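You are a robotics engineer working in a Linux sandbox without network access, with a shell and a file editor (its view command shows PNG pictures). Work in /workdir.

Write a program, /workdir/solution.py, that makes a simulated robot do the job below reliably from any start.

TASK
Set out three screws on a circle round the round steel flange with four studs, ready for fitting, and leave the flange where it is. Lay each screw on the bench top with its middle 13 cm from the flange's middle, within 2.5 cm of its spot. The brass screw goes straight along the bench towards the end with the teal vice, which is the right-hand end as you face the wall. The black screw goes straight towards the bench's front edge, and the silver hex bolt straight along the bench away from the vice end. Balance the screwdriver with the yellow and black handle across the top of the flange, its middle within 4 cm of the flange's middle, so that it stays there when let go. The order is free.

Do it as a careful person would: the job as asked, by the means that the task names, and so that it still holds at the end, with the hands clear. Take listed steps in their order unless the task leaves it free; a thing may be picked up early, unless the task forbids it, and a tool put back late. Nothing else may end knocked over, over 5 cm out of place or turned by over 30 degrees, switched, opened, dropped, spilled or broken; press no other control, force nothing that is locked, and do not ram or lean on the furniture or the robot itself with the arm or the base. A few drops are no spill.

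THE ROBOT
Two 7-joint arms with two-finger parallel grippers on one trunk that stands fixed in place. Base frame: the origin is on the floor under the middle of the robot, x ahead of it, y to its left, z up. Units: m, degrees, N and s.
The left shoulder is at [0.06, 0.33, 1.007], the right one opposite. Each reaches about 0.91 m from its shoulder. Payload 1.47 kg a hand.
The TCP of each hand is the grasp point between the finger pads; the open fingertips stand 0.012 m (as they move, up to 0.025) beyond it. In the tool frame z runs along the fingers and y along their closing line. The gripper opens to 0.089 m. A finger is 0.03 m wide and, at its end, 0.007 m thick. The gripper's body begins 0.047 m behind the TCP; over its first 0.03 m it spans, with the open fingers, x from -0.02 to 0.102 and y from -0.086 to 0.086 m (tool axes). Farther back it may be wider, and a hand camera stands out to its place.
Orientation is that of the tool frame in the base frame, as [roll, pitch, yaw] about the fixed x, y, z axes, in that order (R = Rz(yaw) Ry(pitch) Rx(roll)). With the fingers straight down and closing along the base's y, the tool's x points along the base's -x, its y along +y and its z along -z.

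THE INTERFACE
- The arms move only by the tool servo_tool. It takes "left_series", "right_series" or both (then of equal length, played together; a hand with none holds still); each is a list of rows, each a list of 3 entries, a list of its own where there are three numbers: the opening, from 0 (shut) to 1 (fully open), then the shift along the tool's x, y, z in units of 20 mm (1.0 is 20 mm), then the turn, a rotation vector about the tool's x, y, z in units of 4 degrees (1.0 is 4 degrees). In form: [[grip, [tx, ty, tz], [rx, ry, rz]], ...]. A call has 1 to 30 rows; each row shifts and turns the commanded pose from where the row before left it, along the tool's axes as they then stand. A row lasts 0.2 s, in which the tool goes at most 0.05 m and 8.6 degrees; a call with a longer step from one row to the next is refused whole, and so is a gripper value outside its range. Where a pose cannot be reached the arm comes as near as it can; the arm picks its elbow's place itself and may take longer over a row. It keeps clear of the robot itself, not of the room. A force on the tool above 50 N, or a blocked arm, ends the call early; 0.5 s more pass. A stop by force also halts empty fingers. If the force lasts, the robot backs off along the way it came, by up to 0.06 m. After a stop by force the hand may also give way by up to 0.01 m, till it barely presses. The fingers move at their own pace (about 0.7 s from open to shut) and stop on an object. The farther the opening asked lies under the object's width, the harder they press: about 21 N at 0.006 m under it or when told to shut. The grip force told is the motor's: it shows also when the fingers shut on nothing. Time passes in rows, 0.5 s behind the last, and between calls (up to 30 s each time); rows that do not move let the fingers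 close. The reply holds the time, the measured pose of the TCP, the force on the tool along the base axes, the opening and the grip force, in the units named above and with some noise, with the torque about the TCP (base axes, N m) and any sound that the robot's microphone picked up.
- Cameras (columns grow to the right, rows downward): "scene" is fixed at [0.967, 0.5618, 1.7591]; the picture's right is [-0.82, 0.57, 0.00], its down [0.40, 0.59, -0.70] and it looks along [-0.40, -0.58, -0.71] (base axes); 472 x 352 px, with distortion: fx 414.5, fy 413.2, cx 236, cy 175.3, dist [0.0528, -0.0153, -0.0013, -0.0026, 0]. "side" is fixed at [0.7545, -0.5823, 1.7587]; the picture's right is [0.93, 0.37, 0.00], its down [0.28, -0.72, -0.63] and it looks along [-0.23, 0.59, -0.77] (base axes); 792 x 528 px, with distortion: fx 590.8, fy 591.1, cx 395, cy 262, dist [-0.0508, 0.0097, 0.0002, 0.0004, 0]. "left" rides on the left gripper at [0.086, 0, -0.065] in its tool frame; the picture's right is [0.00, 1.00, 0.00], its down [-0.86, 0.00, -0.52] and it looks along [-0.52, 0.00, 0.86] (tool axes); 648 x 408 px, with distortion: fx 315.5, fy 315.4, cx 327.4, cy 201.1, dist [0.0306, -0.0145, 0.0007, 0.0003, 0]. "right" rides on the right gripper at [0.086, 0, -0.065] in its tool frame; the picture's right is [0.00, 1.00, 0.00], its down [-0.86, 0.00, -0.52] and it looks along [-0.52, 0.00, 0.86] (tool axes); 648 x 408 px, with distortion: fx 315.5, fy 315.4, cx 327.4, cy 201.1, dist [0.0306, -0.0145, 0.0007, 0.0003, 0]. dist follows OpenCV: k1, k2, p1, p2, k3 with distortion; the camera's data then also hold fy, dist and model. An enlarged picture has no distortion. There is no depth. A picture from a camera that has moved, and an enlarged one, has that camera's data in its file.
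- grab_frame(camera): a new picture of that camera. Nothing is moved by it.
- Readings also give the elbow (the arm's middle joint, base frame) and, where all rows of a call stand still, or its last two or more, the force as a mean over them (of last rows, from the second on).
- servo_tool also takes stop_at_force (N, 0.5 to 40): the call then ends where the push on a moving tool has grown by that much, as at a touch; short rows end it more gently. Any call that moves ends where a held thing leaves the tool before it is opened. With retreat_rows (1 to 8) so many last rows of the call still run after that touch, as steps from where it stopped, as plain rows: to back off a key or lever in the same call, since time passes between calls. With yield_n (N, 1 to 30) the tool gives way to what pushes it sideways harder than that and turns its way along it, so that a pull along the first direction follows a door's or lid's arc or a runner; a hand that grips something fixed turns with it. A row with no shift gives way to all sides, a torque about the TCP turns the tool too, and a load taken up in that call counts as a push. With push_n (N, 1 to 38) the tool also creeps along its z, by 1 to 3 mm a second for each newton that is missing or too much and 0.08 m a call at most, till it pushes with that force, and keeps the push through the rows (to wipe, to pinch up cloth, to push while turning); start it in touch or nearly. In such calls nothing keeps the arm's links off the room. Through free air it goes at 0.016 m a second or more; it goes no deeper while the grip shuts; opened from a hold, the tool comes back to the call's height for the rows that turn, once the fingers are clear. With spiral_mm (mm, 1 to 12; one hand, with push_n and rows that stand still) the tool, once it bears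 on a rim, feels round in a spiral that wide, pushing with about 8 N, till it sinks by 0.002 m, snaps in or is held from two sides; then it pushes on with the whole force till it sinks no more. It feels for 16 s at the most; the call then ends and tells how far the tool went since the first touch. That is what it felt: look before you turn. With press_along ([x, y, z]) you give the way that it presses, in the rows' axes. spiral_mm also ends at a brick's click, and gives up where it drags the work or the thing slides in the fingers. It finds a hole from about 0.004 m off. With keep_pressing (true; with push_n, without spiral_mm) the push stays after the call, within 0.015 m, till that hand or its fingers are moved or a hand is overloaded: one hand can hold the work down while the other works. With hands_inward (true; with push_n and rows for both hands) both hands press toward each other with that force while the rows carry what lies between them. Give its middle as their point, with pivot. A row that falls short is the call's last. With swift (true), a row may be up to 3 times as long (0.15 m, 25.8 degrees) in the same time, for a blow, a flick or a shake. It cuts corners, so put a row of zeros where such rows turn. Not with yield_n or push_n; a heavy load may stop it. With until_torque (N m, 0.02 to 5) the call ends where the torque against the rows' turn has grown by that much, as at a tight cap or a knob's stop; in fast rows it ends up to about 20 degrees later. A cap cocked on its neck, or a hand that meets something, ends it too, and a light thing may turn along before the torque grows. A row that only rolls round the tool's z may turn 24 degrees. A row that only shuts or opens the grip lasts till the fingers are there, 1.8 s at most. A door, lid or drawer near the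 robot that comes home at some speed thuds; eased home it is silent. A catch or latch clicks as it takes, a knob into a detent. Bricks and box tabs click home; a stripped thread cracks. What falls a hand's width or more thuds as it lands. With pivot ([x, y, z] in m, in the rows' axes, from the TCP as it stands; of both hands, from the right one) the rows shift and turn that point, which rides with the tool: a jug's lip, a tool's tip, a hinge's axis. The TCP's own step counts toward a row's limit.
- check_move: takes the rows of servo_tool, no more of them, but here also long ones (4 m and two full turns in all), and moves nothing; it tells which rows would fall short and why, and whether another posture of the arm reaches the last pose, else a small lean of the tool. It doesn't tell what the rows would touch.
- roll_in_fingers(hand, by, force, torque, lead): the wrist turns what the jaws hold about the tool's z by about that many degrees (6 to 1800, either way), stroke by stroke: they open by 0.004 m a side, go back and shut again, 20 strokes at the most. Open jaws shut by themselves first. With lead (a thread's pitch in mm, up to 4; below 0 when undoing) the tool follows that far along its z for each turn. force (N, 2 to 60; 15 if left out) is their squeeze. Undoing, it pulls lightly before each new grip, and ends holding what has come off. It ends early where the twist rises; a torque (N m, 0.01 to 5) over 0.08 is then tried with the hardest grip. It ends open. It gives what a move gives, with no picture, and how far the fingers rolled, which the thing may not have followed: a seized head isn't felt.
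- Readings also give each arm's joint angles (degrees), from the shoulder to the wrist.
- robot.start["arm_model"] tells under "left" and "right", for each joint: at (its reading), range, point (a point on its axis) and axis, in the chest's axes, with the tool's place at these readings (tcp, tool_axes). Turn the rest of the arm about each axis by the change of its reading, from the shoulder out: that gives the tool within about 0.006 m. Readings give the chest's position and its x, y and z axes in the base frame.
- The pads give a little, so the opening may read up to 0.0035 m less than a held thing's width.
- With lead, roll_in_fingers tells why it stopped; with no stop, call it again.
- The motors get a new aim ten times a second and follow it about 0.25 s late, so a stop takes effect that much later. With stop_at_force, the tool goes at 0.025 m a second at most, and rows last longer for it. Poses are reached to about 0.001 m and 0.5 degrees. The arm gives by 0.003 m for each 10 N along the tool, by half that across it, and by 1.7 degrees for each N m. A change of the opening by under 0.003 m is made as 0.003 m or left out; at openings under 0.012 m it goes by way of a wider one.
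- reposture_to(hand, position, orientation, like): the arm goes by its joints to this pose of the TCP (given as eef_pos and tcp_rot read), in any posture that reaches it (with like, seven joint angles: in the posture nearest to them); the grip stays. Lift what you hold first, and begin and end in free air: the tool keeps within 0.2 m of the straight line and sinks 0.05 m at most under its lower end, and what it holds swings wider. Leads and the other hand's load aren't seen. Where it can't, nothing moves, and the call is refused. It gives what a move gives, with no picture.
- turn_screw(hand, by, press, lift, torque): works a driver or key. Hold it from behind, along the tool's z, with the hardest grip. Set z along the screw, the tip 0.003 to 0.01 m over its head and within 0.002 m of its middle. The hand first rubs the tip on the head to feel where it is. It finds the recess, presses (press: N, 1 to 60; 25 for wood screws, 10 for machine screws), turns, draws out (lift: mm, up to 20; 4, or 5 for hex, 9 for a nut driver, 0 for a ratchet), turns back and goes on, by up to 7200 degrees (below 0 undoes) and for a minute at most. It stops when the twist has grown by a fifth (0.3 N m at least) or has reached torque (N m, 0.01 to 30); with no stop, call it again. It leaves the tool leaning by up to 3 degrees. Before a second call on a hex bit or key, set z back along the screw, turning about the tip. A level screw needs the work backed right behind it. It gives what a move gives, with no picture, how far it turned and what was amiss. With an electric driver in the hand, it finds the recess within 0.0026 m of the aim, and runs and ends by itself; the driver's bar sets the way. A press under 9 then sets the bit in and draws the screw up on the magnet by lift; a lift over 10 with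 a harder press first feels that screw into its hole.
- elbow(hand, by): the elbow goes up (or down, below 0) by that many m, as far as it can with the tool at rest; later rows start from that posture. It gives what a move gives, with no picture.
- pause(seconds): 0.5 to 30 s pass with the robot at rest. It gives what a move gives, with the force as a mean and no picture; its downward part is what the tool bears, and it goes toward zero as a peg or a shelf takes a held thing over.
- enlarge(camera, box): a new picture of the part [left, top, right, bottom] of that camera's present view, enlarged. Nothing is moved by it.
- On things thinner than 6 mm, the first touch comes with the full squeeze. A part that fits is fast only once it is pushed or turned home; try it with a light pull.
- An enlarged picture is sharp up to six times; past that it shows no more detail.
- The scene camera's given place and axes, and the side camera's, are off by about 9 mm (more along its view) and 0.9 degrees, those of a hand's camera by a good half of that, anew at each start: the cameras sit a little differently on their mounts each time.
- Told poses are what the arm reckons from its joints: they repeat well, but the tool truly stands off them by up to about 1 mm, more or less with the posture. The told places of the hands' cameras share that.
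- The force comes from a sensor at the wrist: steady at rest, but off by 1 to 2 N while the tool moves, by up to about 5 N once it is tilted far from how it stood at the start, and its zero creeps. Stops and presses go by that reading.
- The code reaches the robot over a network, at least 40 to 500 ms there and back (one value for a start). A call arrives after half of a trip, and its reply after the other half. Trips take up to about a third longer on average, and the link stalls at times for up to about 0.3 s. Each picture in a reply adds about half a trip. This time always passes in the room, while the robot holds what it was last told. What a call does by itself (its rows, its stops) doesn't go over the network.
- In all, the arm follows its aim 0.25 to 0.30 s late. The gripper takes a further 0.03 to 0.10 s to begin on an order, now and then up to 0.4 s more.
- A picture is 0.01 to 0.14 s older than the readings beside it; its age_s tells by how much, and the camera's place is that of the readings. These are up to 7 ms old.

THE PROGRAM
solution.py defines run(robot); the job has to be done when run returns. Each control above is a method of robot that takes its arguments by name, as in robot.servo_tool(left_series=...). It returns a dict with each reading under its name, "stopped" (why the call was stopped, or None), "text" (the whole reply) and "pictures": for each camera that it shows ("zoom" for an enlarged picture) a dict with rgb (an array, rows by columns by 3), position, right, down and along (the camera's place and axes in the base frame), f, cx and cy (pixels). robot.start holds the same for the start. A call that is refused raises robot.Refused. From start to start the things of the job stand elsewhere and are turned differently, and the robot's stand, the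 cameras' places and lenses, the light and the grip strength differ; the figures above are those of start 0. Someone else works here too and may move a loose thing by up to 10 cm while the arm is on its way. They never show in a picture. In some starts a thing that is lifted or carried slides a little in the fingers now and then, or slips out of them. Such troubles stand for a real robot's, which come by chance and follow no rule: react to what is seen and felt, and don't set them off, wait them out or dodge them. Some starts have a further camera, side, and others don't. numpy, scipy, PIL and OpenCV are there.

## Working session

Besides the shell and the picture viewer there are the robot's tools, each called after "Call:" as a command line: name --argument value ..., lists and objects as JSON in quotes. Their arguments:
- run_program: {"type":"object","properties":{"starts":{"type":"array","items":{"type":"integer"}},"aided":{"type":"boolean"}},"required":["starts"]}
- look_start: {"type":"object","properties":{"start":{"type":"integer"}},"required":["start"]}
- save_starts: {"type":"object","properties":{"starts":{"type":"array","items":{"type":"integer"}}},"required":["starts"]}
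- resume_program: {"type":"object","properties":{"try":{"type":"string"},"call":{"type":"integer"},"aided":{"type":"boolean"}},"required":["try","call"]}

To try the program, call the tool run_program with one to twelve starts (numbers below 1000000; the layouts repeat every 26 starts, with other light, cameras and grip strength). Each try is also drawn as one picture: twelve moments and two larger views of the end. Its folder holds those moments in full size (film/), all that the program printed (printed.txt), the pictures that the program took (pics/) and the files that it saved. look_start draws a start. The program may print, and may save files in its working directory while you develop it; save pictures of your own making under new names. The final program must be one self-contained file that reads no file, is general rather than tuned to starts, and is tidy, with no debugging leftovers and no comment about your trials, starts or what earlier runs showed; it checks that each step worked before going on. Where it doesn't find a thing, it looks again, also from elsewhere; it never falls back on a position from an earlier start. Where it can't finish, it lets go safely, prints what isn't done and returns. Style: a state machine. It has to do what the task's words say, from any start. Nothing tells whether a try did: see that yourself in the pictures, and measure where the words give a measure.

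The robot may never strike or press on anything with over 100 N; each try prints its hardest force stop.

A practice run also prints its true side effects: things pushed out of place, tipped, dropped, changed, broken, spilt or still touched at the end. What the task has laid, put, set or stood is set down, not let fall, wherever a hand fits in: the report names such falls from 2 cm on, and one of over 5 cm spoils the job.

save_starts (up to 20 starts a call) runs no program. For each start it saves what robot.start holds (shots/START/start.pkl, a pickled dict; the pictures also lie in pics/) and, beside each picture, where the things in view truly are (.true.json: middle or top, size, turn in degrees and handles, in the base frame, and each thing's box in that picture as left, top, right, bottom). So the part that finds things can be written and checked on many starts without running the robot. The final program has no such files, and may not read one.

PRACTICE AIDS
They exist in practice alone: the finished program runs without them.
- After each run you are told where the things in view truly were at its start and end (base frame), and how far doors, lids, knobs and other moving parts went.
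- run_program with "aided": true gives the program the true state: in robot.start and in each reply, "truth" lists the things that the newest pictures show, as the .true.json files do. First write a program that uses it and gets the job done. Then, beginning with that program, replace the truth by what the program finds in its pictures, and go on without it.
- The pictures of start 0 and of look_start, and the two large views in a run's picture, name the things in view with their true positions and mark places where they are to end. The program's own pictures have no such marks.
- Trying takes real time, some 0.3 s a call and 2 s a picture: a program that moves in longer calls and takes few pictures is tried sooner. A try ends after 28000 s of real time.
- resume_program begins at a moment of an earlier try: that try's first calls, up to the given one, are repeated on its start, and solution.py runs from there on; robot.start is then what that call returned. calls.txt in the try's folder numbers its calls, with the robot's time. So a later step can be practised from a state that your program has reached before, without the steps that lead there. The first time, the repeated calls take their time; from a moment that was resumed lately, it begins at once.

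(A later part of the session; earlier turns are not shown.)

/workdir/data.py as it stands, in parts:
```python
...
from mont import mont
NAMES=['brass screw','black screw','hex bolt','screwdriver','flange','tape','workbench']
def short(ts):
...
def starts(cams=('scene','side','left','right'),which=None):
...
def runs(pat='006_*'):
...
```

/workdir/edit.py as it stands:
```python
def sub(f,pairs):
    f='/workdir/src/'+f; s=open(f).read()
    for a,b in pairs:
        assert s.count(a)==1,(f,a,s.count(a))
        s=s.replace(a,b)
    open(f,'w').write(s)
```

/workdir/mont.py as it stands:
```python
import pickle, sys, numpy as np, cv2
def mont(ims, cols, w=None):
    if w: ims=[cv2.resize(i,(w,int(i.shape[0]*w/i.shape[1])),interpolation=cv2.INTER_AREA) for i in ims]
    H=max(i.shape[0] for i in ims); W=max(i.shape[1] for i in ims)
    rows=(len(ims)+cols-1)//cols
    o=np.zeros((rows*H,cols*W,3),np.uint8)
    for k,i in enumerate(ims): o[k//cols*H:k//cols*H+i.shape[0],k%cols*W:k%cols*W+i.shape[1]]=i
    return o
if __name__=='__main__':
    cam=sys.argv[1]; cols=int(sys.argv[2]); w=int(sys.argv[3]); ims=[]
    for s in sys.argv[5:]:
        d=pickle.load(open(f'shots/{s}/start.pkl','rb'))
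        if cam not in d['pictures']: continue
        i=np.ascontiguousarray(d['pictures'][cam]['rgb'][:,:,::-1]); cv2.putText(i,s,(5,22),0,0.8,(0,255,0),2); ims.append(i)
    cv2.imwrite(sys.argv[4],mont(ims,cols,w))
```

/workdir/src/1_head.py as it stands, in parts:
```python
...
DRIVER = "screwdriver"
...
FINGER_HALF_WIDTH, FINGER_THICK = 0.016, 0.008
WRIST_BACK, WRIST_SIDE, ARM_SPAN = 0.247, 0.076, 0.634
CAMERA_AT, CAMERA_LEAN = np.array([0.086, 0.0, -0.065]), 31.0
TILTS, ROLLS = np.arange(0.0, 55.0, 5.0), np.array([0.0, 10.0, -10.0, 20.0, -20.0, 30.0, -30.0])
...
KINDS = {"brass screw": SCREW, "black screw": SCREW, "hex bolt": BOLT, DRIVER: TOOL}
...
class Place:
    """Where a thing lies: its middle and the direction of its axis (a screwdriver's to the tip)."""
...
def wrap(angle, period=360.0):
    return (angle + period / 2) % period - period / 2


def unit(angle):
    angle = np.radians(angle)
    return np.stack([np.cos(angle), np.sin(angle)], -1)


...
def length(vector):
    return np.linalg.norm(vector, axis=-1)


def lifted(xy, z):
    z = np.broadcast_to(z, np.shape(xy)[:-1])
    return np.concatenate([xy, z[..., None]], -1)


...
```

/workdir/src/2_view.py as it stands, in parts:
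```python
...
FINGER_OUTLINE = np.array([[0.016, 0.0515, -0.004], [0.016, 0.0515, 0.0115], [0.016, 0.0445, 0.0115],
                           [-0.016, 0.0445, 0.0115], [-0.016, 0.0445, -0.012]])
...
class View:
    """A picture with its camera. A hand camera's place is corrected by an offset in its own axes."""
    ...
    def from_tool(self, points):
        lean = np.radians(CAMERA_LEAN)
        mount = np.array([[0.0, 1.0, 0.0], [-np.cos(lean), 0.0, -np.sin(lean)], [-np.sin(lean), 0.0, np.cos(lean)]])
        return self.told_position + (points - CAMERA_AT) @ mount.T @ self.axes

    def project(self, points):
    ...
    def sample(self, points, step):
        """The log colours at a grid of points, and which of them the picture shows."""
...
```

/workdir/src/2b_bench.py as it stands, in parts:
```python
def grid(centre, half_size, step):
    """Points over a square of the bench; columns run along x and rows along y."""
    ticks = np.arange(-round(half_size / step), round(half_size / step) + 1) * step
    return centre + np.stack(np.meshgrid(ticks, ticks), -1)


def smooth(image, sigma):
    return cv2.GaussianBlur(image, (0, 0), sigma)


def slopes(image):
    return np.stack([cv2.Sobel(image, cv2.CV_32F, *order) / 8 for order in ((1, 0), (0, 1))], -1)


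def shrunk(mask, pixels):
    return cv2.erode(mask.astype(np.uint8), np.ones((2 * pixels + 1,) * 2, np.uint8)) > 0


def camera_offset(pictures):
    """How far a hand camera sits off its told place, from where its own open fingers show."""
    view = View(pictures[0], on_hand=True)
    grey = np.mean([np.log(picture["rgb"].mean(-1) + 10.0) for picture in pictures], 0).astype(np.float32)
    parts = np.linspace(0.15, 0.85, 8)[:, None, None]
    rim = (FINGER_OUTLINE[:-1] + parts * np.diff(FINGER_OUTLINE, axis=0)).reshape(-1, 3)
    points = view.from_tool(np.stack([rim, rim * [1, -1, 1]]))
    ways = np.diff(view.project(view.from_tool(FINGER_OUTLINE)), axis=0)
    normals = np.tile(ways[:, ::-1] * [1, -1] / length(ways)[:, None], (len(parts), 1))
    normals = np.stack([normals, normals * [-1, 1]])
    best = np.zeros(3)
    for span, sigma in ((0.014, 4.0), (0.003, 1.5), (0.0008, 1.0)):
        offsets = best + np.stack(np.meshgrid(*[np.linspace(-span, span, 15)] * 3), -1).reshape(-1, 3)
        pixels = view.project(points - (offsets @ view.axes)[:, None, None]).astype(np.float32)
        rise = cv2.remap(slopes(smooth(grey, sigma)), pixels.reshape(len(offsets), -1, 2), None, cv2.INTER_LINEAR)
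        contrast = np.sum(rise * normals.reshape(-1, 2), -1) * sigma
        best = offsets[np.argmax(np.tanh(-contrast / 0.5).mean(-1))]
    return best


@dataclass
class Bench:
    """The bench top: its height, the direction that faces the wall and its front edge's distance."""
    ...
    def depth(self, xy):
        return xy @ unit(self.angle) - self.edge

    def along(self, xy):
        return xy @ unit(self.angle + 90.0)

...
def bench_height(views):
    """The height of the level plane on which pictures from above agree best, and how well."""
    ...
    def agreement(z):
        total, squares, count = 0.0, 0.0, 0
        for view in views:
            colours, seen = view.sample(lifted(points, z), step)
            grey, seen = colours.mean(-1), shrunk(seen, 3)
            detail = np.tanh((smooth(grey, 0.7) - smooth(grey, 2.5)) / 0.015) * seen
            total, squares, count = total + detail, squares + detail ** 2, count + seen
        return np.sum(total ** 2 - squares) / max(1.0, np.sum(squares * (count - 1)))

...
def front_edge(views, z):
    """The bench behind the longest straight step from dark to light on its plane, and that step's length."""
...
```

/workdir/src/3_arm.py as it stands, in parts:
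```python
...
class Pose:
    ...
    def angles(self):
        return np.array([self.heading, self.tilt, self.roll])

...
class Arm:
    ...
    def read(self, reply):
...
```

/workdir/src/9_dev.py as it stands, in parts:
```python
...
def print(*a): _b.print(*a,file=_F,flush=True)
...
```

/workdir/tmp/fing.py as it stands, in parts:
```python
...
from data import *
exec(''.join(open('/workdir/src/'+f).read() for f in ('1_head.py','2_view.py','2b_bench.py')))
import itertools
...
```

View /workdir/tmp/a.png

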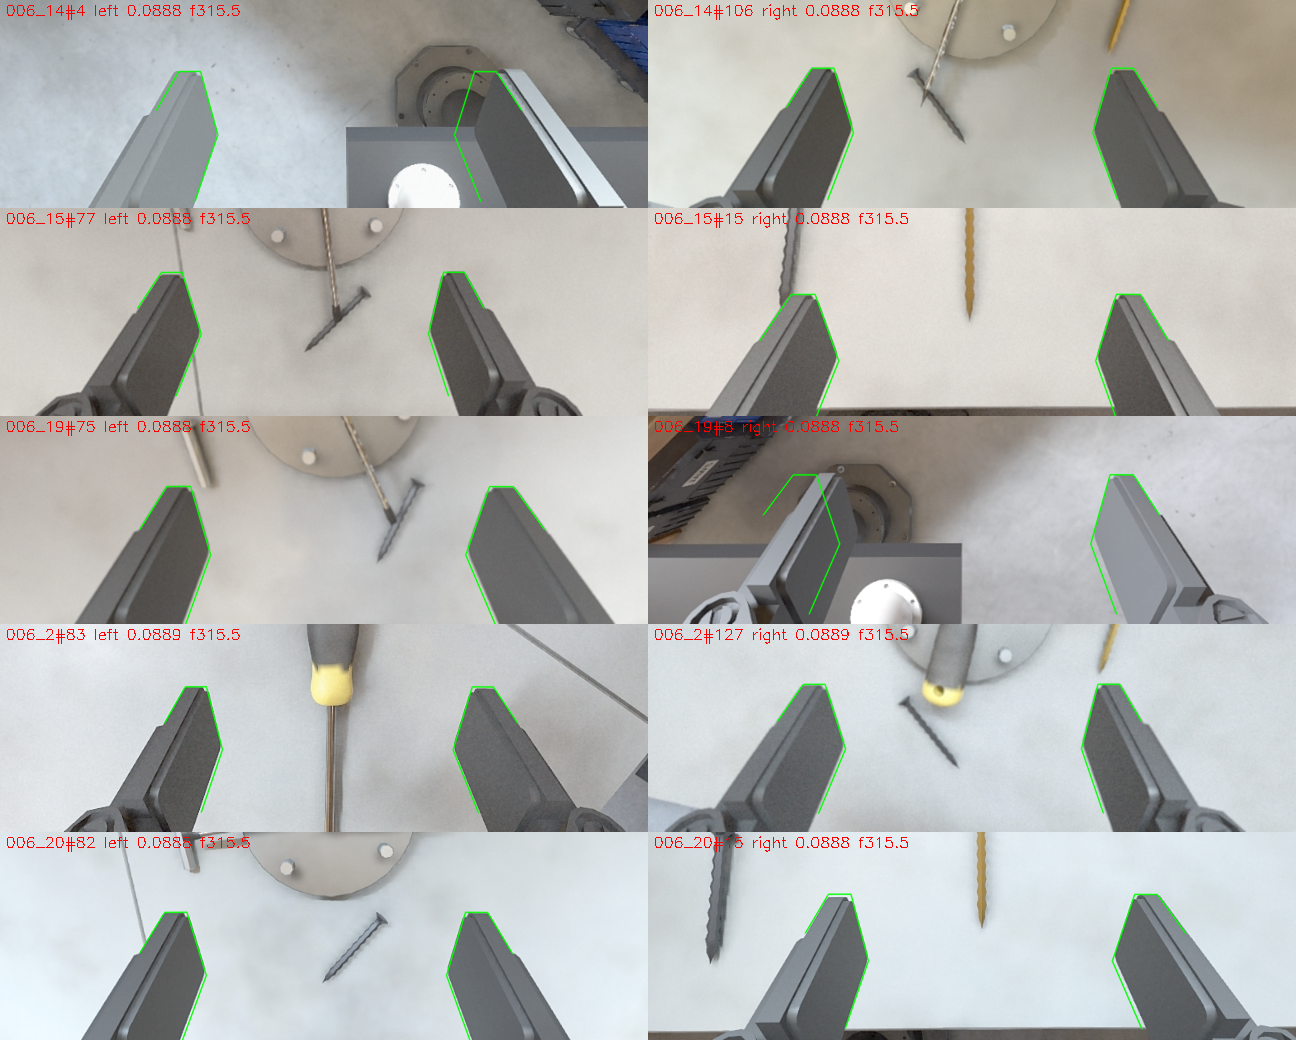

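```bash
cd /workdir; python - <<'E'
from edit import sub
s=open('src/2b_bench.py').read()
a=s.index('def camera_offset'); b=s.index('@dataclass\nclass Bench')
s=s[:a]+'''def camera_offset(picture):
    """How far a hand camera sits off its told place, from where its own open fingers show, and how clearly."""
    view = View(picture)
    grey = np.log(picture["rgb"].mean(-1) + 10.0).astype(np.float32)
    parts = np.linspace(0.15, 0.85, 8)[:, None, None]
    rim = (FINGER_OUTLINE[:-1] + parts * np.diff(FINGER_OUTLINE, axis=0)).reshape(-1, 3)
    points = view.from_tool(np.concatenate([rim, rim * [1, -1, 1]]))
    ways = np.diff(view.project(view.from_tool(FINGER_OUTLINE)), axis=0)
    outward = np.tile(ways[:, ::-1] * [-1, 1] / length(ways)[:, None], (len(parts), 1))
    outward = np.concatenate([outward, outward * [-1, 1]])
    best = np.zeros(3)
    for span, sigma in ((0.014, 4.0), (0.003, 1.5), (0.0008, 1.5)):
        offsets = best + np.stack(np.meshgrid(*[np.linspace(-span, span, 15)] * 3), -1).reshape(-1, 3)
        pixels = view.project(points - (offsets @ view.axes)[:, None]).astype(np.float32)
        rise = cv2.remap(slopes(smooth(grey, sigma)), pixels, None, cv2.INTER_LINEAR)
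        scores = np.tanh(np.sum(rise * outward, -1) * sigma / 0.3).mean(-1)
        best = offsets[np.argmax(scores)]
    return best, scores.max()


'''+s[b:]
s=s.replace('''            grey, seen = colours.mean(-1), shrunk(seen, 3)
''','''            grey, seen = colours.mean(-1), shrunk(seen, 3) & (length(points) > TRUNK_RADIUS)
''')
open('src/2b_bench.py','w').write(s)
sub('1_head.py',[("WRIST_BACK, WRIST_SIDE, ARM_SPAN = 0.247, 0.076, 0.634\n","WRIST_BACK, WRIST_SIDE, ARM_SPAN, TRUNK_RADIUS = 0.247, 0.076, 0.634, 0.3\n")])
E
cat > tmp/benchtest.py <<'E'
import sys,time; sys.path.insert(0,'/workdir')
from data import *
exec(''.join(open('/workdir/src/'+f).read() for f in ('1_head.py','2_view.py','2b_bench.py')))
import itertools
np.set_printoptions(suppress=True,linewidth=200)
OFF={}
for run,es in itertools.groupby(runs(sys.argv[1]),lambda e:e['run']):
    al=list(es); es=[e for e in al if e['state']=='prepare']; views=[]; t0=time.time(); txt=''
    for h in('left','right'):
        pics=[e['pic'] for e in es if e['cam']==h]; fits=[camera_offset(p) for p in pics]; off,q=max(fits,key=lambda f:f[1])
        full=[camera_offset(e['pic']) for e in al if e['cam']==h and e['read'][h+'_opening']>0.088]; good=max(full,key=lambda f:f[1])
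        txt+=f" {h[0]} "+' '.join(f"{q:.2f}/{length(o-good[0])*1e3:.0f}" for o,q in full[:5])
        views+=[View(p,True,off if q>0.5 else np.zeros(3)) for p in pics]
    t1=time.time(); z,sc=bench_height(views); t2=time.time(); b,l=front_edge(views,z); t=es[0]['truth']['workbench']; a=wrap(t['yaw']+180)
    print(run,f'z {z:.4f} {sc:.2f} ang {b.angle-a:.1f} edge {np.array(t["top"][:2])@unit(a)-b.edge:.3f} len {l:.2f}',txt)
E
python tmp/benchtest.py "005_start7 006*"
```

```text
005_start7 z 0.9383 0.37 ang 0.0 edge 0.326 len 0.87  l 0.48/2 0.62/1 0.66/0 0.63/0 0.66/0 r 0.25/17 0.42/0
006_start14 z 1.1178 1.00 ang 3.0 edge 0.248 len 0.30  l 0.26/8 0.34/0 r 0.34/9 0.41/10 0.68/0 0.67/0 0.69/0
006_start15 z 0.9391 0.72 ang 0.0 edge 0.326 len 1.64  l 0.60/0 0.22/14 0.73/0 0.73/0 0.62/0 r 0.58/0 0.33/15 0.61/0
006_start19 z 0.9426 0.43 ang 0.0 edge 0.326 len 0.84  l 0.34/6 0.51/0 0.69/0 0.63/0 0.70/0 r 0.29/16 0.38/0
006_start2 z 0.9387 0.58 ang 0.0 edge 0.328 len 1.82  l 0.56/0 0.20/17 0.74/0 0.73/0 0.75/0 r 0.53/0 0.20/18 0.70/1 0.61/1 0.71/0
006_start20 z 0.9367 0.74 ang 0.0 edge 0.326 len 1.69  l 0.62/0 0.32/11 0.78/0 0.78/1 0.62/0 r 0.48/0 0.26/12 0.67/0
006_start22 z 0.9402 0.47 ang 0.0 edge 0.330 len 2.00  l 0.30/14 0.26/15 0.71/0 r 0.26/11 0.25/10 0.71/1 0.65/0 0.72/0
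006_start23 z 0.9396 0.71 ang 0.0 edge 0.326 len 1.59  l 0.53/0 0.23/14 0.64/0 0.64/0 0.65/0 r 0.54/0 0.24/13 0.72/0 0.70/0 0.72/0
006_start24 z 0.9416 0.72 ang 0.0 edge 0.326 len 1.55  l 0.57/0 0.24/17 0.66/0 0.44/1 0.66/0 r 0.58/0 0.24/8 0.61/0 0.69/0 0.55/0
006_start3 z 0.9385 0.60 ang -0.5 edge 0.328 len 1.80  l 0.51/0 0.29/22 0.68/0 r 0.43/0 0.25/12 0.73/0 0.54/0 0.73/0
006_start4 z 0.9449 0.49 ang 0.5 edge 0.324 len 1.64  l 0.50/0 0.21/15 0.68/0 0.62/0 0.64/0 r 0.49/0 0.26/21 0.65/0 0.63/0 0.66/0
006_start6 z 0.9361 0.65 ang 0.0 edge 0.328 len 1.71  l 0.49/0 0.19/21 0.68/0 0.59/0 0.67/0 r 0.37/0 0.22/13 0.64/0 0.68/0 0.60/0
006_start9 z 0.9405 0.62 ang 0.0 edge 0.328 len 1.73  l 0.51/0 0.25/11 0.70/0 0.67/0 0.70/0 r 0.55/0 0.23/20 0.68/1 0.66/0 0.69/0
```

```bash
cd /workdir; cat > tmp/lay.py <<'E'
import sys; sys.path.insert(0,'/workdir')
from data import *
exec(''.join(open('/workdir/src/'+f).read() for f in ('1_head.py','2_view.py','2b_bench.py')))
for e in starts(('scene',),range(26)):
    T=e['truth']; t=T['workbench']; a=wrap(t['yaw']+180); b=Bench(0.94,a,np.array(t['top'][:2])@unit(a)-0.326)
    s=f"{e['id']:4} a{a:4.0f} e{b.edge:.2f} mid {b.along(np.array(t['top'][:2])):5.2f} "
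    for n in NAMES[:6]:
        if n in T: p=np.array(T[n]['centre'][:2]); s+=f" {n[:3]} {b.along(p):5.2f},{b.depth(p):.2f}"
        else: s+=f" {n[:3]}      -    "
    print(s)
print(T['workbench'],T.get('tape'))
E
python tmp/lay.py
```

```text
s0   a   0 e0.47 mid  0.20  bra -0.32,0.09 bla -0.23,0.07 hex  0.07,0.06 scr  0.29,0.04 fla  0.05,0.38 tap      -    
s1   a   0 e0.47 mid  0.25  bra -0.32,0.11 bla -0.21,0.14 hex  0.24,0.11 scr  0.48,0.16 fla -0.01,0.34 tap      -    
s2   a   0 e0.47 mid  0.30  bra -0.34,0.12 bla -0.24,0.09 hex  0.26,0.10 scr  0.51,0.18 fla -0.16,0.25 tap      -    
s3   a   0 e0.47 mid  0.30  bra -0.36,0.09 bla -0.24,0.08 hex  0.21,0.06 scr  0.28,0.35 fla -0.22,0.31 tap      -    
s4   a   0 e0.47 mid  0.25  bra -0.42,0.10 bla -0.35,0.08 hex  0.12,0.10 scr  0.37,0.21 fla -0.15,0.20 tap      -    
s5   a   0 e0.47 mid  0.20  bra -0.34,0.10 bla -0.26,0.08 hex  0.23,0.11 scr  0.30,0.10 fla  0.10,0.30 tap      -    
s6   a   0 e0.47 mid  0.25  bra -0.27,0.11 bla -0.14,0.08 hex  0.28,0.06 scr  0.41,0.11 fla  0.02,0.36 tap      -    
s7   a  45 e0.42 mid  0.30  bra -0.26,0.09 bla -0.06,0.09 hex  0.34,0.07 scr  0.43,0.36 fla  0.15,0.18 tap      -    
s8   a   0 e0.47 mid  0.30  bra -0.33,0.10 bla -0.25,0.08 hex  0.10,0.10 scr  0.29,0.23 fla -0.09,0.29 tap      -    
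s9   a   0 e0.47 mid  0.20  bra -0.46,0.12 bla -0.23,0.10 hex  0.05,0.10 scr  0.19,0.07 fla  0.02,0.34 tap      -    
s10  a   0 e0.42 mid  0.20  bra -0.37,0.09 bla -0.23,0.08 hex  0.22,0.09 scr  0.27,0.33 fla -0.18,0.25 tap      -    
s11  a   0 e0.47 mid  0.20  bra -0.42,0.10 bla -0.28,0.09 hex  0.06,0.11 scr  0.27,0.07 fla -0.20,0.35 tap      -    
s12  a   0 e0.42 mid  0.30  bra -0.34,0.12 bla -0.26,0.08 hex  0.08,0.10 scr  0.28,0.37 fla  0.01,0.28 tap      -    
s13  a   0 e0.52 mid  0.25  bra -0.25,0.12 bla -0.11,0.10 hex  0.35,0.09 scr  0.58,0.20 fla  0.16,0.18 tap      -    
s14  a -45 e0.47 mid  0.20  bra -0.25,0.14 bla -0.16,0.09 hex  0.17,0.11 scr  0.49,0.20 fla -0.07,0.28 tap      -    
s15  a   0 e0.42 mid  0.25  bra -0.24,0.09 bla -0.13,0.09 hex  0.33,0.11 scr  0.55,0.08 fla  0.26,0.32 tap      -    
s16  a   0 e0.52 mid  0.25  bra -0.40,0.13 bla -0.31,0.13 hex -0.01,0.11 scr  0.40,0.11 fla -0.21,0.27 tap      -    
s17  a   0 e0.42 mid  0.20  bra -0.33,0.10 bla -0.13,0.12 hex  0.14,0.10 scr  0.45,0.21 fla -0.01,0.27 tap      -    
s18  a   0 e0.47 mid  0.20  bra -0.31,0.10 bla -0.24,0.09 hex  0.15,0.06 scr  0.32,0.09 fla  0.05,0.21 tap      -    
s19  a  45 e0.42 mid  0.25  bra -0.30,0.11 bla -0.17,0.11 hex  0.30,0.10 scr  0.27,0.36 fla -0.03,0.32 tap      -    
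s20  a   0 e0.42 mid  0.25  bra -0.32,0.10 bla -0.15,0.08 hex  0.23,0.07 scr  0.57,0.29 fla  0.21,0.32 tap      -    
s21  a   0 e0.42 mid  0.30  bra -0.26,0.12 bla -0.18,0.10 hex  0.16,0.11 scr  0.25,0.16 fla -0.06,0.31 tap      -    
s22  a   0 e0.52 mid  0.20  bra -0.44,0.10 bla -0.32,0.07 hex  0.00,0.09 scr  0.23,0.14 fla -0.26,0.26 tap      -    
s23  a   0 e0.42 mid  0.25  bra -0.39,0.14 bla -0.23,0.10 hex  0.07,0.10 scr  0.33,0.13 fla -0.04,0.40 tap      -    
s24  a   0 e0.42 mid  0.25  bra -0.19,0.10 bla -0.16,0.07 hex  0.15,0.06 scr  0.59,0.21 fla -0.01,0.24 tap      -    
s25  a   0 e0.42 mid  0.25  bra -0.31,0.10 bla -0.13,0.08 hex  0.20,0.06 scr  0.62,0.07 fla  0.09,0.25 tap      -    
{'name': 'window workbench', 'top': [0.75, 0.25, 0.94], 'size': [0.6, 1.7], 'yaw': -180.0} None
```

```bash
cd /workdir; python - <<'E'
from edit import sub
sub('2b_bench.py',[("        return np.sum(total ** 2 - squares) / max(1.0, np.sum(squares * (count - 1)))","        return np.sum(total ** 2 - squares) / (np.sum(squares * (count - 1)) + 200.0)")])
E
python tmp/benchtest.py "005_start7 006*" | cut -c1-70
cat > src/2c_find.py <<'E'


class Sheet:
    """A view laid flat on a plane over the bench, as layers that tell how it differs from the bare top."""

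    def __init__(self, view, bench, centre, half_size, height, step):
        self.points, self.step = grid(centre, half_size, step), step
        colours, seen = view.sample(lifted(self.points, bench.z + height), step)
        top = seen & (bench.depth(self.points) > 0.012) & (bench.depth(self.points) < BENCH_DEPTH)
        weight = top.astype(np.float32)[..., None]
        nearby = cv2.blur(colours * weight, (round(0.06 / step),) * 2) / (cv2.blur(weight, (round(0.06 / step),) * 2)[..., None] + 1e-4)
        filled = np.where(top[..., None], colours, nearby)
        bare = cv2.medianBlur(np.clip(filled * 45.0, 0, 255).astype(np.uint8), 2 * round(0.04 / step) + 1)
        change = (colours - smooth(bare.astype(np.float32) + 0.5, 0.006 / step) / 45.0) * seen[..., None]
        self.seen, self.top = seen.astype(np.float32), weight[..., 0]
        self.dark = -change.mean(-1)
        self.yellow = change[..., :2].mean(-1) - change[..., 2]
        self.rise = slopes(smooth(colours.mean(-1), 0.001 / step)) * (shrunk(top, 2) * 0.004 / step)[..., None].astype(np.float32)
        self.busy = length(self.rise)
E
cat > tmp/sheets.py <<'E'
import sys,time; sys.path.insert(0,'/workdir')
from data import *
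BENCH_DEPTH=0.6
exec(''.join(open('/workdir/src/'+f).read() for f in ('1_head.py','2_view.py','2b_bench.py','2c_find.py')))
import itertools,random
random.seed(int(sys.argv[3]))
name=sys.argv[2]; ims=[]
es=[e for e in runs(sys.argv[1]) if e['cam'] in('left','right') and e['read'][e['cam']+'_opening']>0.088]
random.shuffle(es)
for e in es:
    T=e['truth']; t=T['workbench']; a=wrap(t['yaw']+180); b=Bench(0.94,a,np.array(t['top'][:2])@unit(a)-0.326)
    if name not in T: continue
    v=View(e['pic'],True); c=np.array(T[name]['centre']); px=v.project(c)
    if not(30<px[0]<618 and 30<px[1]<380) or not v.clear[int(px[1]),int(px[0])]: continue
    s=Sheet(v,b,c[:2],0.12,0.007,0.0015); col,_=v.sample(lifted(s.points,0.947),0.0015)
    g=lambda x:np.repeat(np.clip(x,0,255).astype(np.uint8)[...,None],3,2)
    r=slice(45,-45) if name!='flange' and name!='screwdriver' else slice(0,None)
    ims.append(np.hstack([np.clip(np.exp(col)-10,0,255).astype(np.uint8)[r,r,::-1],g(128-s.dark*150)[r,r],g(s.busy*400)[r,r]]))
    if len(ims)==int(sys.argv[4]): break
cv2.imwrite('tmp/a.png',mont(ims,4,330))
E
python tmp/sheets.py "005_start7 006*" "hex bolt" 0 40
```

```text
005_start7 z 0.9383 0.37 ang 0.0 edge 0.326 len 0.87  l 0.48/2 0.62/1 
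006_start14 z 0.9438 0.31 ang 0.5 edge 0.324 len 1.07  l 0.26/8 0.34/0
006_start15 z 0.9391 0.70 ang 0.0 edge 0.326 len 1.64  l 0.60/0 0.22/1
006_start19 z 0.9426 0.42 ang 0.0 edge 0.326 len 0.84  l 0.34/6 0.51/0
006_start2 z 0.9387 0.57 ang 0.0 edge 0.328 len 1.82  l 0.56/0 0.20/17
006_start20 z 0.9367 0.72 ang 0.0 edge 0.326 len 1.69  l 0.62/0 0.32/1
006_start22 z 0.9402 0.46 ang 0.0 edge 0.330 len 2.00  l 0.30/14 0.26/
006_start23 z 0.9396 0.70 ang 0.0 edge 0.326 len 1.59  l 0.53/0 0.23/1
006_start24 z 0.9416 0.71 ang 0.0 edge 0.326 len 1.55  l 0.57/0 0.24/1
006_start3 z 0.9385 0.58 ang -0.5 edge 0.328 len 1.80  l 0.51/0 0.29/2
006_start4 z 0.9449 0.48 ang 0.5 edge 0.324 len 1.64  l 0.50/0 0.21/15
006_start6 z 0.9361 0.64 ang 0.0 edge 0.328 len 1.71  l 0.49/0 0.19/21
006_start9 z 0.9405 0.61 ang 0.0 edge 0.328 len 1.73  l 0.51/0 0.25/11
```

View /workdir/tmp/a.png

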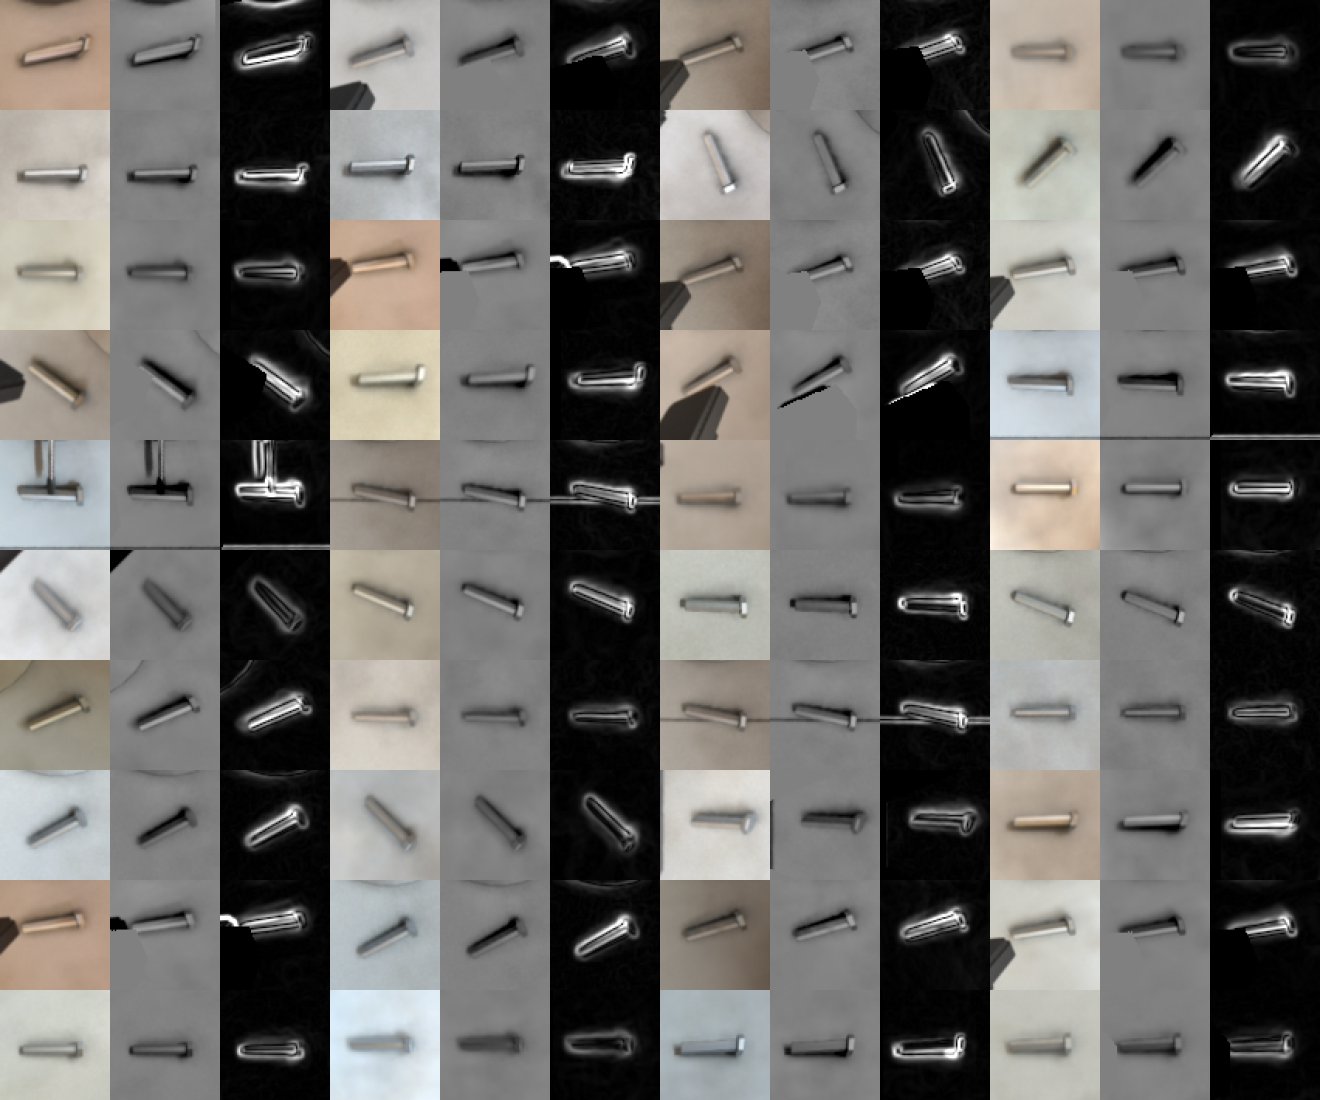

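```bash
cd /workdir; cat > src/2c_find.py <<'E'


class Sheet:
    """A view laid flat on a plane over the bench, as layers that tell how it differs from the bare top."""

    def __init__(self, view, bench, centre, half_size, height, step):
        self.points, self.step = grid(centre, half_size, step), step
        colours, seen = view.sample(lifted(self.points, bench.z + height), step)
        depth = bench.depth(self.points)
        self.top = seen & (depth > 0.012) & (depth < BENCH_DEPTH)
        weight, window = self.top.astype(np.float32), (round(0.09 / step),) * 2
        nearby = cv2.blur(colours * weight[..., None], window) / (cv2.blur(weight, window)[..., None] + 1e-4)
        filled = np.clip(45.0 * np.where(self.top[..., None], colours, nearby), 0, 255).astype(np.uint8)
        bare = smooth(cv2.medianBlur(filled, 2 * round(0.045 / step) + 1).astype(np.float32) + 0.5, 0.006 / step) / 45.0
        change = (colours - bare) * weight[..., None]
        self.rise = slopes(smooth(colours.mean(-1), 0.001 / step)) * (0.004 / step) * shrunk(self.top, 2)[..., None]
        self.layers = {"seen": weight, "dark": -change.mean(-1), "yellow": change[..., :2].mean(-1) - change[..., 2]}
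        self.layers["busy"] = np.tanh((length(self.rise) + np.abs(self.layers["dark"])) / 0.6)

    def read(self, layer, xy):
        pixels = ((xy - self.points[0, 0]) / self.step).astype(np.float32)
        return cv2.remap(layer, pixels, None, cv2.INTER_LINEAR)

    def best(self, score, places, angles):
        """The place and angle at which a pattern scores highest."""
        found = Place(places[0], angles[0], -np.inf)
        for angle in angles:
            def box(layer, start, end, near, far):
                """The mean of a layer over a rectangle in the pattern's own axes, for each place."""
                ticks = [np.linspace(a, b, round(abs(b - a) / (1.6 * self.step)) + 1) for a, b in ((start, end), (near, far))]
                offsets = ticks[0][:, None, None] * unit(angle) + ticks[1][:, None] * unit(angle + 90.0)
                return self.read(self.layers[layer], places[:, None] + offsets.reshape(-1, 2)).mean(1)

            scores = score(box)
            if scores.max() > found.score:
                found = Place(places[np.argmax(scores)], angle, float(scores.max()))
        return found


def bar_score(box, layer, half, width, margin):
    """How well a layer shows a bar that is even along its length and has clear sides and ends."""
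    cuts = np.linspace(-half, half, 5)
    near, far = width + margin, width + margin + 0.004
    parts = [box(layer, a, b, -width, width) - (box(layer, a, b, near, far) + box(layer, a, b, -far, -near)) / 2
             for a, b in zip(cuts, cuts[1:])]
    ends = [box(layer, side * (half + margin + 0.002), side * (half + margin + 0.012), -width, width) for side in (1, -1)]
    return (np.min(parts, 0) + np.mean(parts, 0)) / 2 - np.max(np.maximum(ends, 0.0), 0)


def brass_score(box):
    return bar_score(box, "yellow", 0.038, 0.002, 0.006) / 0.5


def black_score(box):
    return (bar_score(box, "dark", 0.038, 0.002, 0.006) - 2.0 * np.maximum(0.0, box("yellow", -0.03, 0.03, -0.002, 0.002) - 0.1)) / 0.8


def bolt_score(box):
    return bar_score(box, "busy", 0.028, 0.006, 0.008) / 0.4


def driver_score(box):
    butt, collar = box("yellow", -0.104, -0.092, -0.007, 0.007), box("yellow", -0.022, -0.006, -0.007, 0.007)
    grip = box("dark", -0.080, -0.038, -0.009, 0.009) - np.maximum(0.0, box("yellow", -0.080, -0.038, -0.009, 0.009))
    beside = box("dark", -0.080, -0.038, 0.020, 0.026) + box("dark", -0.080, -0.038, -0.026, -0.020)
    shaft = box("busy", 0.008, 0.06, -0.003, 0.003) - box("busy", -0.15, -0.125, -0.003, 0.003)
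    parts = np.array([np.maximum(butt, 0.5 * collar) / 0.6, collar / 0.6, (grip - beside / 4) / 1.0])
    return (np.min(parts, 0) + np.mean(parts, 0)) / 2 * (0.7 + 0.4 * shaft)


PATTERNS = {DRIVER: (driver_score, 360.0), "brass screw": (brass_score, 180.0),
            "black screw": (black_score, 180.0), "hex bolt": (bolt_score, 180.0)}
E
cat > tmp/common.py <<'E'
import sys,time,itertools,random; sys.path.insert(0,'/workdir')
from data import *
BENCH_DEPTH=0.56
exec(''.join(open('/workdir/src/'+f).read() for f in ('1_head.py','2_view.py','2b_bench.py','2c_find.py')))
np.set_printoptions(suppress=True,linewidth=200)
import os
def entries(pat):
    """hand pictures with open fingers, calibrated views, true bench"""
    for run,es in itertools.groupby(runs(pat),lambda e:e['run']):
        es=[e for e in es if e['cam'] in('left','right')]
        cf=f'/workdir/runs/{run}/cal.pkl'
        if not os.path.exists(cf):
            cal={}
            for h in('left','right'):
                fits=[camera_offset(e['pic']) for e in es if e['cam']==h and e['read'][h+'_opening']>0.088]
                o,q=max(fits,key=lambda f:f[1]) if fits else (0,0); cal[h]=o if q>0.45 else np.zeros(3)
            pickle.dump(cal,open(cf,'wb'))
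        cal=pickle.load(open(cf,'rb'))
        for e in es:
            if e['read'][e['cam']+'_opening']<0.088: continue
            t=e['truth']['workbench']; a=wrap(t['yaw']+180)
            e['bench']=Bench(0.94,a,np.array(t['top'][:2])@unit(a)-0.326); e['view']=View(e['pic'],True,cal[e['cam']])
            yield e
def visible(e,name):
    """share of the thing that shows"""
    if name not in e['truth']: return 0
    t=e['truth'][name]; c=np.array(t['centre']); v=e['view']
    if name=='flange': pts=lifted(c[:2]+0.0745*unit(np.arange(0,360,20.)),0.956)
    else:
        a,b={'screwdriver':(-0.107,0.04),'hex bolt':(-.03,.03)}.get(name,(-.042,.042))
        pts=lifted(c[:2]+np.linspace(a,b,10)[:,None]*unit(t['yaw']),c[2])
    px=v.project(pts).astype(np.float32)
    return float((cv2.remap(v.clear,px[None],None,cv2.INTER_LINEAR)>250).mean())
E
cat > tmp/scores.py <<'E'
exec(open('/workdir/tmp/common.py').read())
import collections
R=collections.defaultdict(list)
for e in entries(sys.argv[1]):
    for n in KINDS:
        if visible(e,n)<1: continue
        t=e['truth'][n]; c=np.array(t['centre'])
        s=Sheet(e['view'],e['bench'],c[:2],0.16,c[2]-0.94 if n==DRIVER else 0.005,0.002)
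        for k,(f,per) in PATTERNS.items():
            if k==DRIVER and n!=DRIVER: continue
            if k==n or n!=DRIVER: pl=grid(c[:2],0.016,0.002).reshape(-1,2)
            else: pl=np.concatenate([grid(c[:2]+a*unit(t['yaw']),0.02,0.002).reshape(-1,2) for a in (-0.08,-0.04,0,0.04,0.08)])
            p=s.best(f,pl,t['yaw']+np.arange(-15,16,3.))
            d=p.xy-c[:2]
            R[n,k].append((p.score,d@unit(t['yaw'])*1e3,d@unit(t['yaw']+90)*1e3,p.angle-t['yaw'],e['id']))
for (n,k),r in R.items():
    a=np.array([x[:4] for x in r]); o=np.argsort(a[:,0])
    print(f'{n:12} as {k:12} n={len(a)}',np.percentile(a[:,0],[0,5,50,95,100]).round(2), [r[i][4] for i in (o[:4] if n==k else o[-3:])])
    if n==k: print('      along',np.percentile(a[:,1],[0,5,50,95,100]).round(1),'across',np.percentile(a[:,2],[0,5,50,95,100]).round(1),'ang',np.percentile(a[:,3],[0,5,50,95,100]).round(1))
E
time python tmp/scores.py "005_start7 006*"
```

```text
brass screw  as brass screw  n=74 [0.55 0.64 1.08 1.27 1.38] ['006_6#96', '006_6#61', '006_24#6', '006_6#80']
      along [-10. -10.  -6.  -2.   0.] across [-4.  -2.1 -0.   2.   4. ] ang [-3. -3.  0.  0.  3.]
brass screw  as black screw  n=74 [0.01 0.06 0.19 0.43 0.46] ['006_23#76', '006_24#8', '006_6#61']
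brass screw  as hex bolt     n=74 [0.32 0.47 0.84 1.   1.06] ['006_4#43', '006_4#27', '006_15#6']
black screw  as brass screw  n=94 [0.01 0.01 0.03 0.08 0.13] ['006_19#4', '006_9#48', '005_7#78']
black screw  as black screw  n=94 [0.5  0.67 0.85 1.15 1.36] ['006_19#75', '006_19#59', '006_19#43', '006_6#96']
      along [-10.   -8.   -5.7  -0.8   4. ] across [-4.3 -2.7  0.6  3.3 12. ] ang [-3. -1.  0.  3.  3.]
black screw  as hex bolt     n=94 [0.69 0.74 0.98 1.11 1.19] ['006_15#2', '006_20#6', '006_2#114']
hex bolt     as brass screw  n=67 [0.   0.02 0.04 0.15 0.19] ['006_14#59', '006_14#106', '006_6#4']
hex bolt     as black screw  n=67 [0.12 0.15 0.36 0.58 0.67] ['006_20#82', '006_14#43', '006_22#2']
hex bolt     as hex bolt     n=67 [0.57 0.79 1.13 1.53 1.65] ['006_6#2', '006_14#6', '006_22#93', '006_3#2']
      along [-6.  -5.2 -0.   4.  12. ] across [-8.  -6.   2.   7.9 10. ] ang [-9. -6.  0.  6.  9.]
screwdriver  as screwdriver  n=53 [0.29 0.37 0.66 0.94 0.99] ['006_3#93', '005_7#78', '006_2#127', '006_22#93']
      along [-6.7 -6.2 -2.1  3.9  4.9] across [-16.  -11.    0.9   8.1  13.3] ang [-6. -6.  0.  3.  6.]
screwdriver  as brass screw  n=53 [0.14 0.17 0.25 0.34 0.38] ['006_2#65', '006_2#100', '006_19#4']
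screwdriver  as black screw  n=53 [0.21 0.3  0.41 0.65 0.8 ] ['006_2#80', '006_2#83', '006_20#67']
screwdriver  as hex bolt     n=53 [-0.01  0.05  0.31  0.78  1.43] ['006_22#80', '006_2#80', '006_20#67']
real	0m45.767s
user	0m43.260s
sys	0m3.073s
```

```bash
cd /workdir; cat > tmp/sheets.py <<'E'
exec(open('/workdir/tmp/common.py').read())
random.seed(int(sys.argv[3]))
name=sys.argv[2]; ims=[]
es=[e for e in entries(sys.argv[1]) if visible(e,name)>0.9 and (len(sys.argv)<6 or e['state'] in sys.argv[5])]
random.shuffle(es)
for e in es[:int(sys.argv[4])]:
    t=e['truth'][name]; c=np.array(t['centre']); v=e['view']; b=e['bench']
    st=0.001 if name in('screwdriver','flange') else 0.0005
    h=0.016 if name=='flange' else c[2]-0.94
    s=Sheet(v,b,c[:2],0.14,h,st)
    A,B={'screwdriver':(0.125,0.035),'flange':(0.1,0.1)}.get(name,(0.06,0.02))
    xy=c[:2]+np.arange(-A,A,st)[None,:,None]*unit(t['yaw'])+np.arange(-B,B,st)[:,None,None]*unit(t['yaw']+90)
    col,_=v.sample(lifted(xy,0.94+h),st)
    g=lambda x:np.repeat(np.clip(x,0,255).astype(np.uint8)[...,None],3,2)
    im=np.ascontiguousarray(np.clip(np.exp(col)-10,0,255).astype(np.uint8)[:,:,::-1]); im[im.shape[0]//2,::6]=(0,255,0); im[::6,im.shape[1]//2]=(0,255,0)
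    cv2.putText(im,e['id'],(2,10),0,0.35,(0,0,255),1)
    ims.append(np.vstack([im,g(60+s.read(s.layers['yellow'],xy)*200)]) if name=='screwdriver' else im)
cv2.imwrite('tmp/a.png',mont(ims,6 if name=='flange' else 5))
E
python tmp/sheets.py "005_start7 006*" "screwdriver" 0 35
```

```text
(no output)
```

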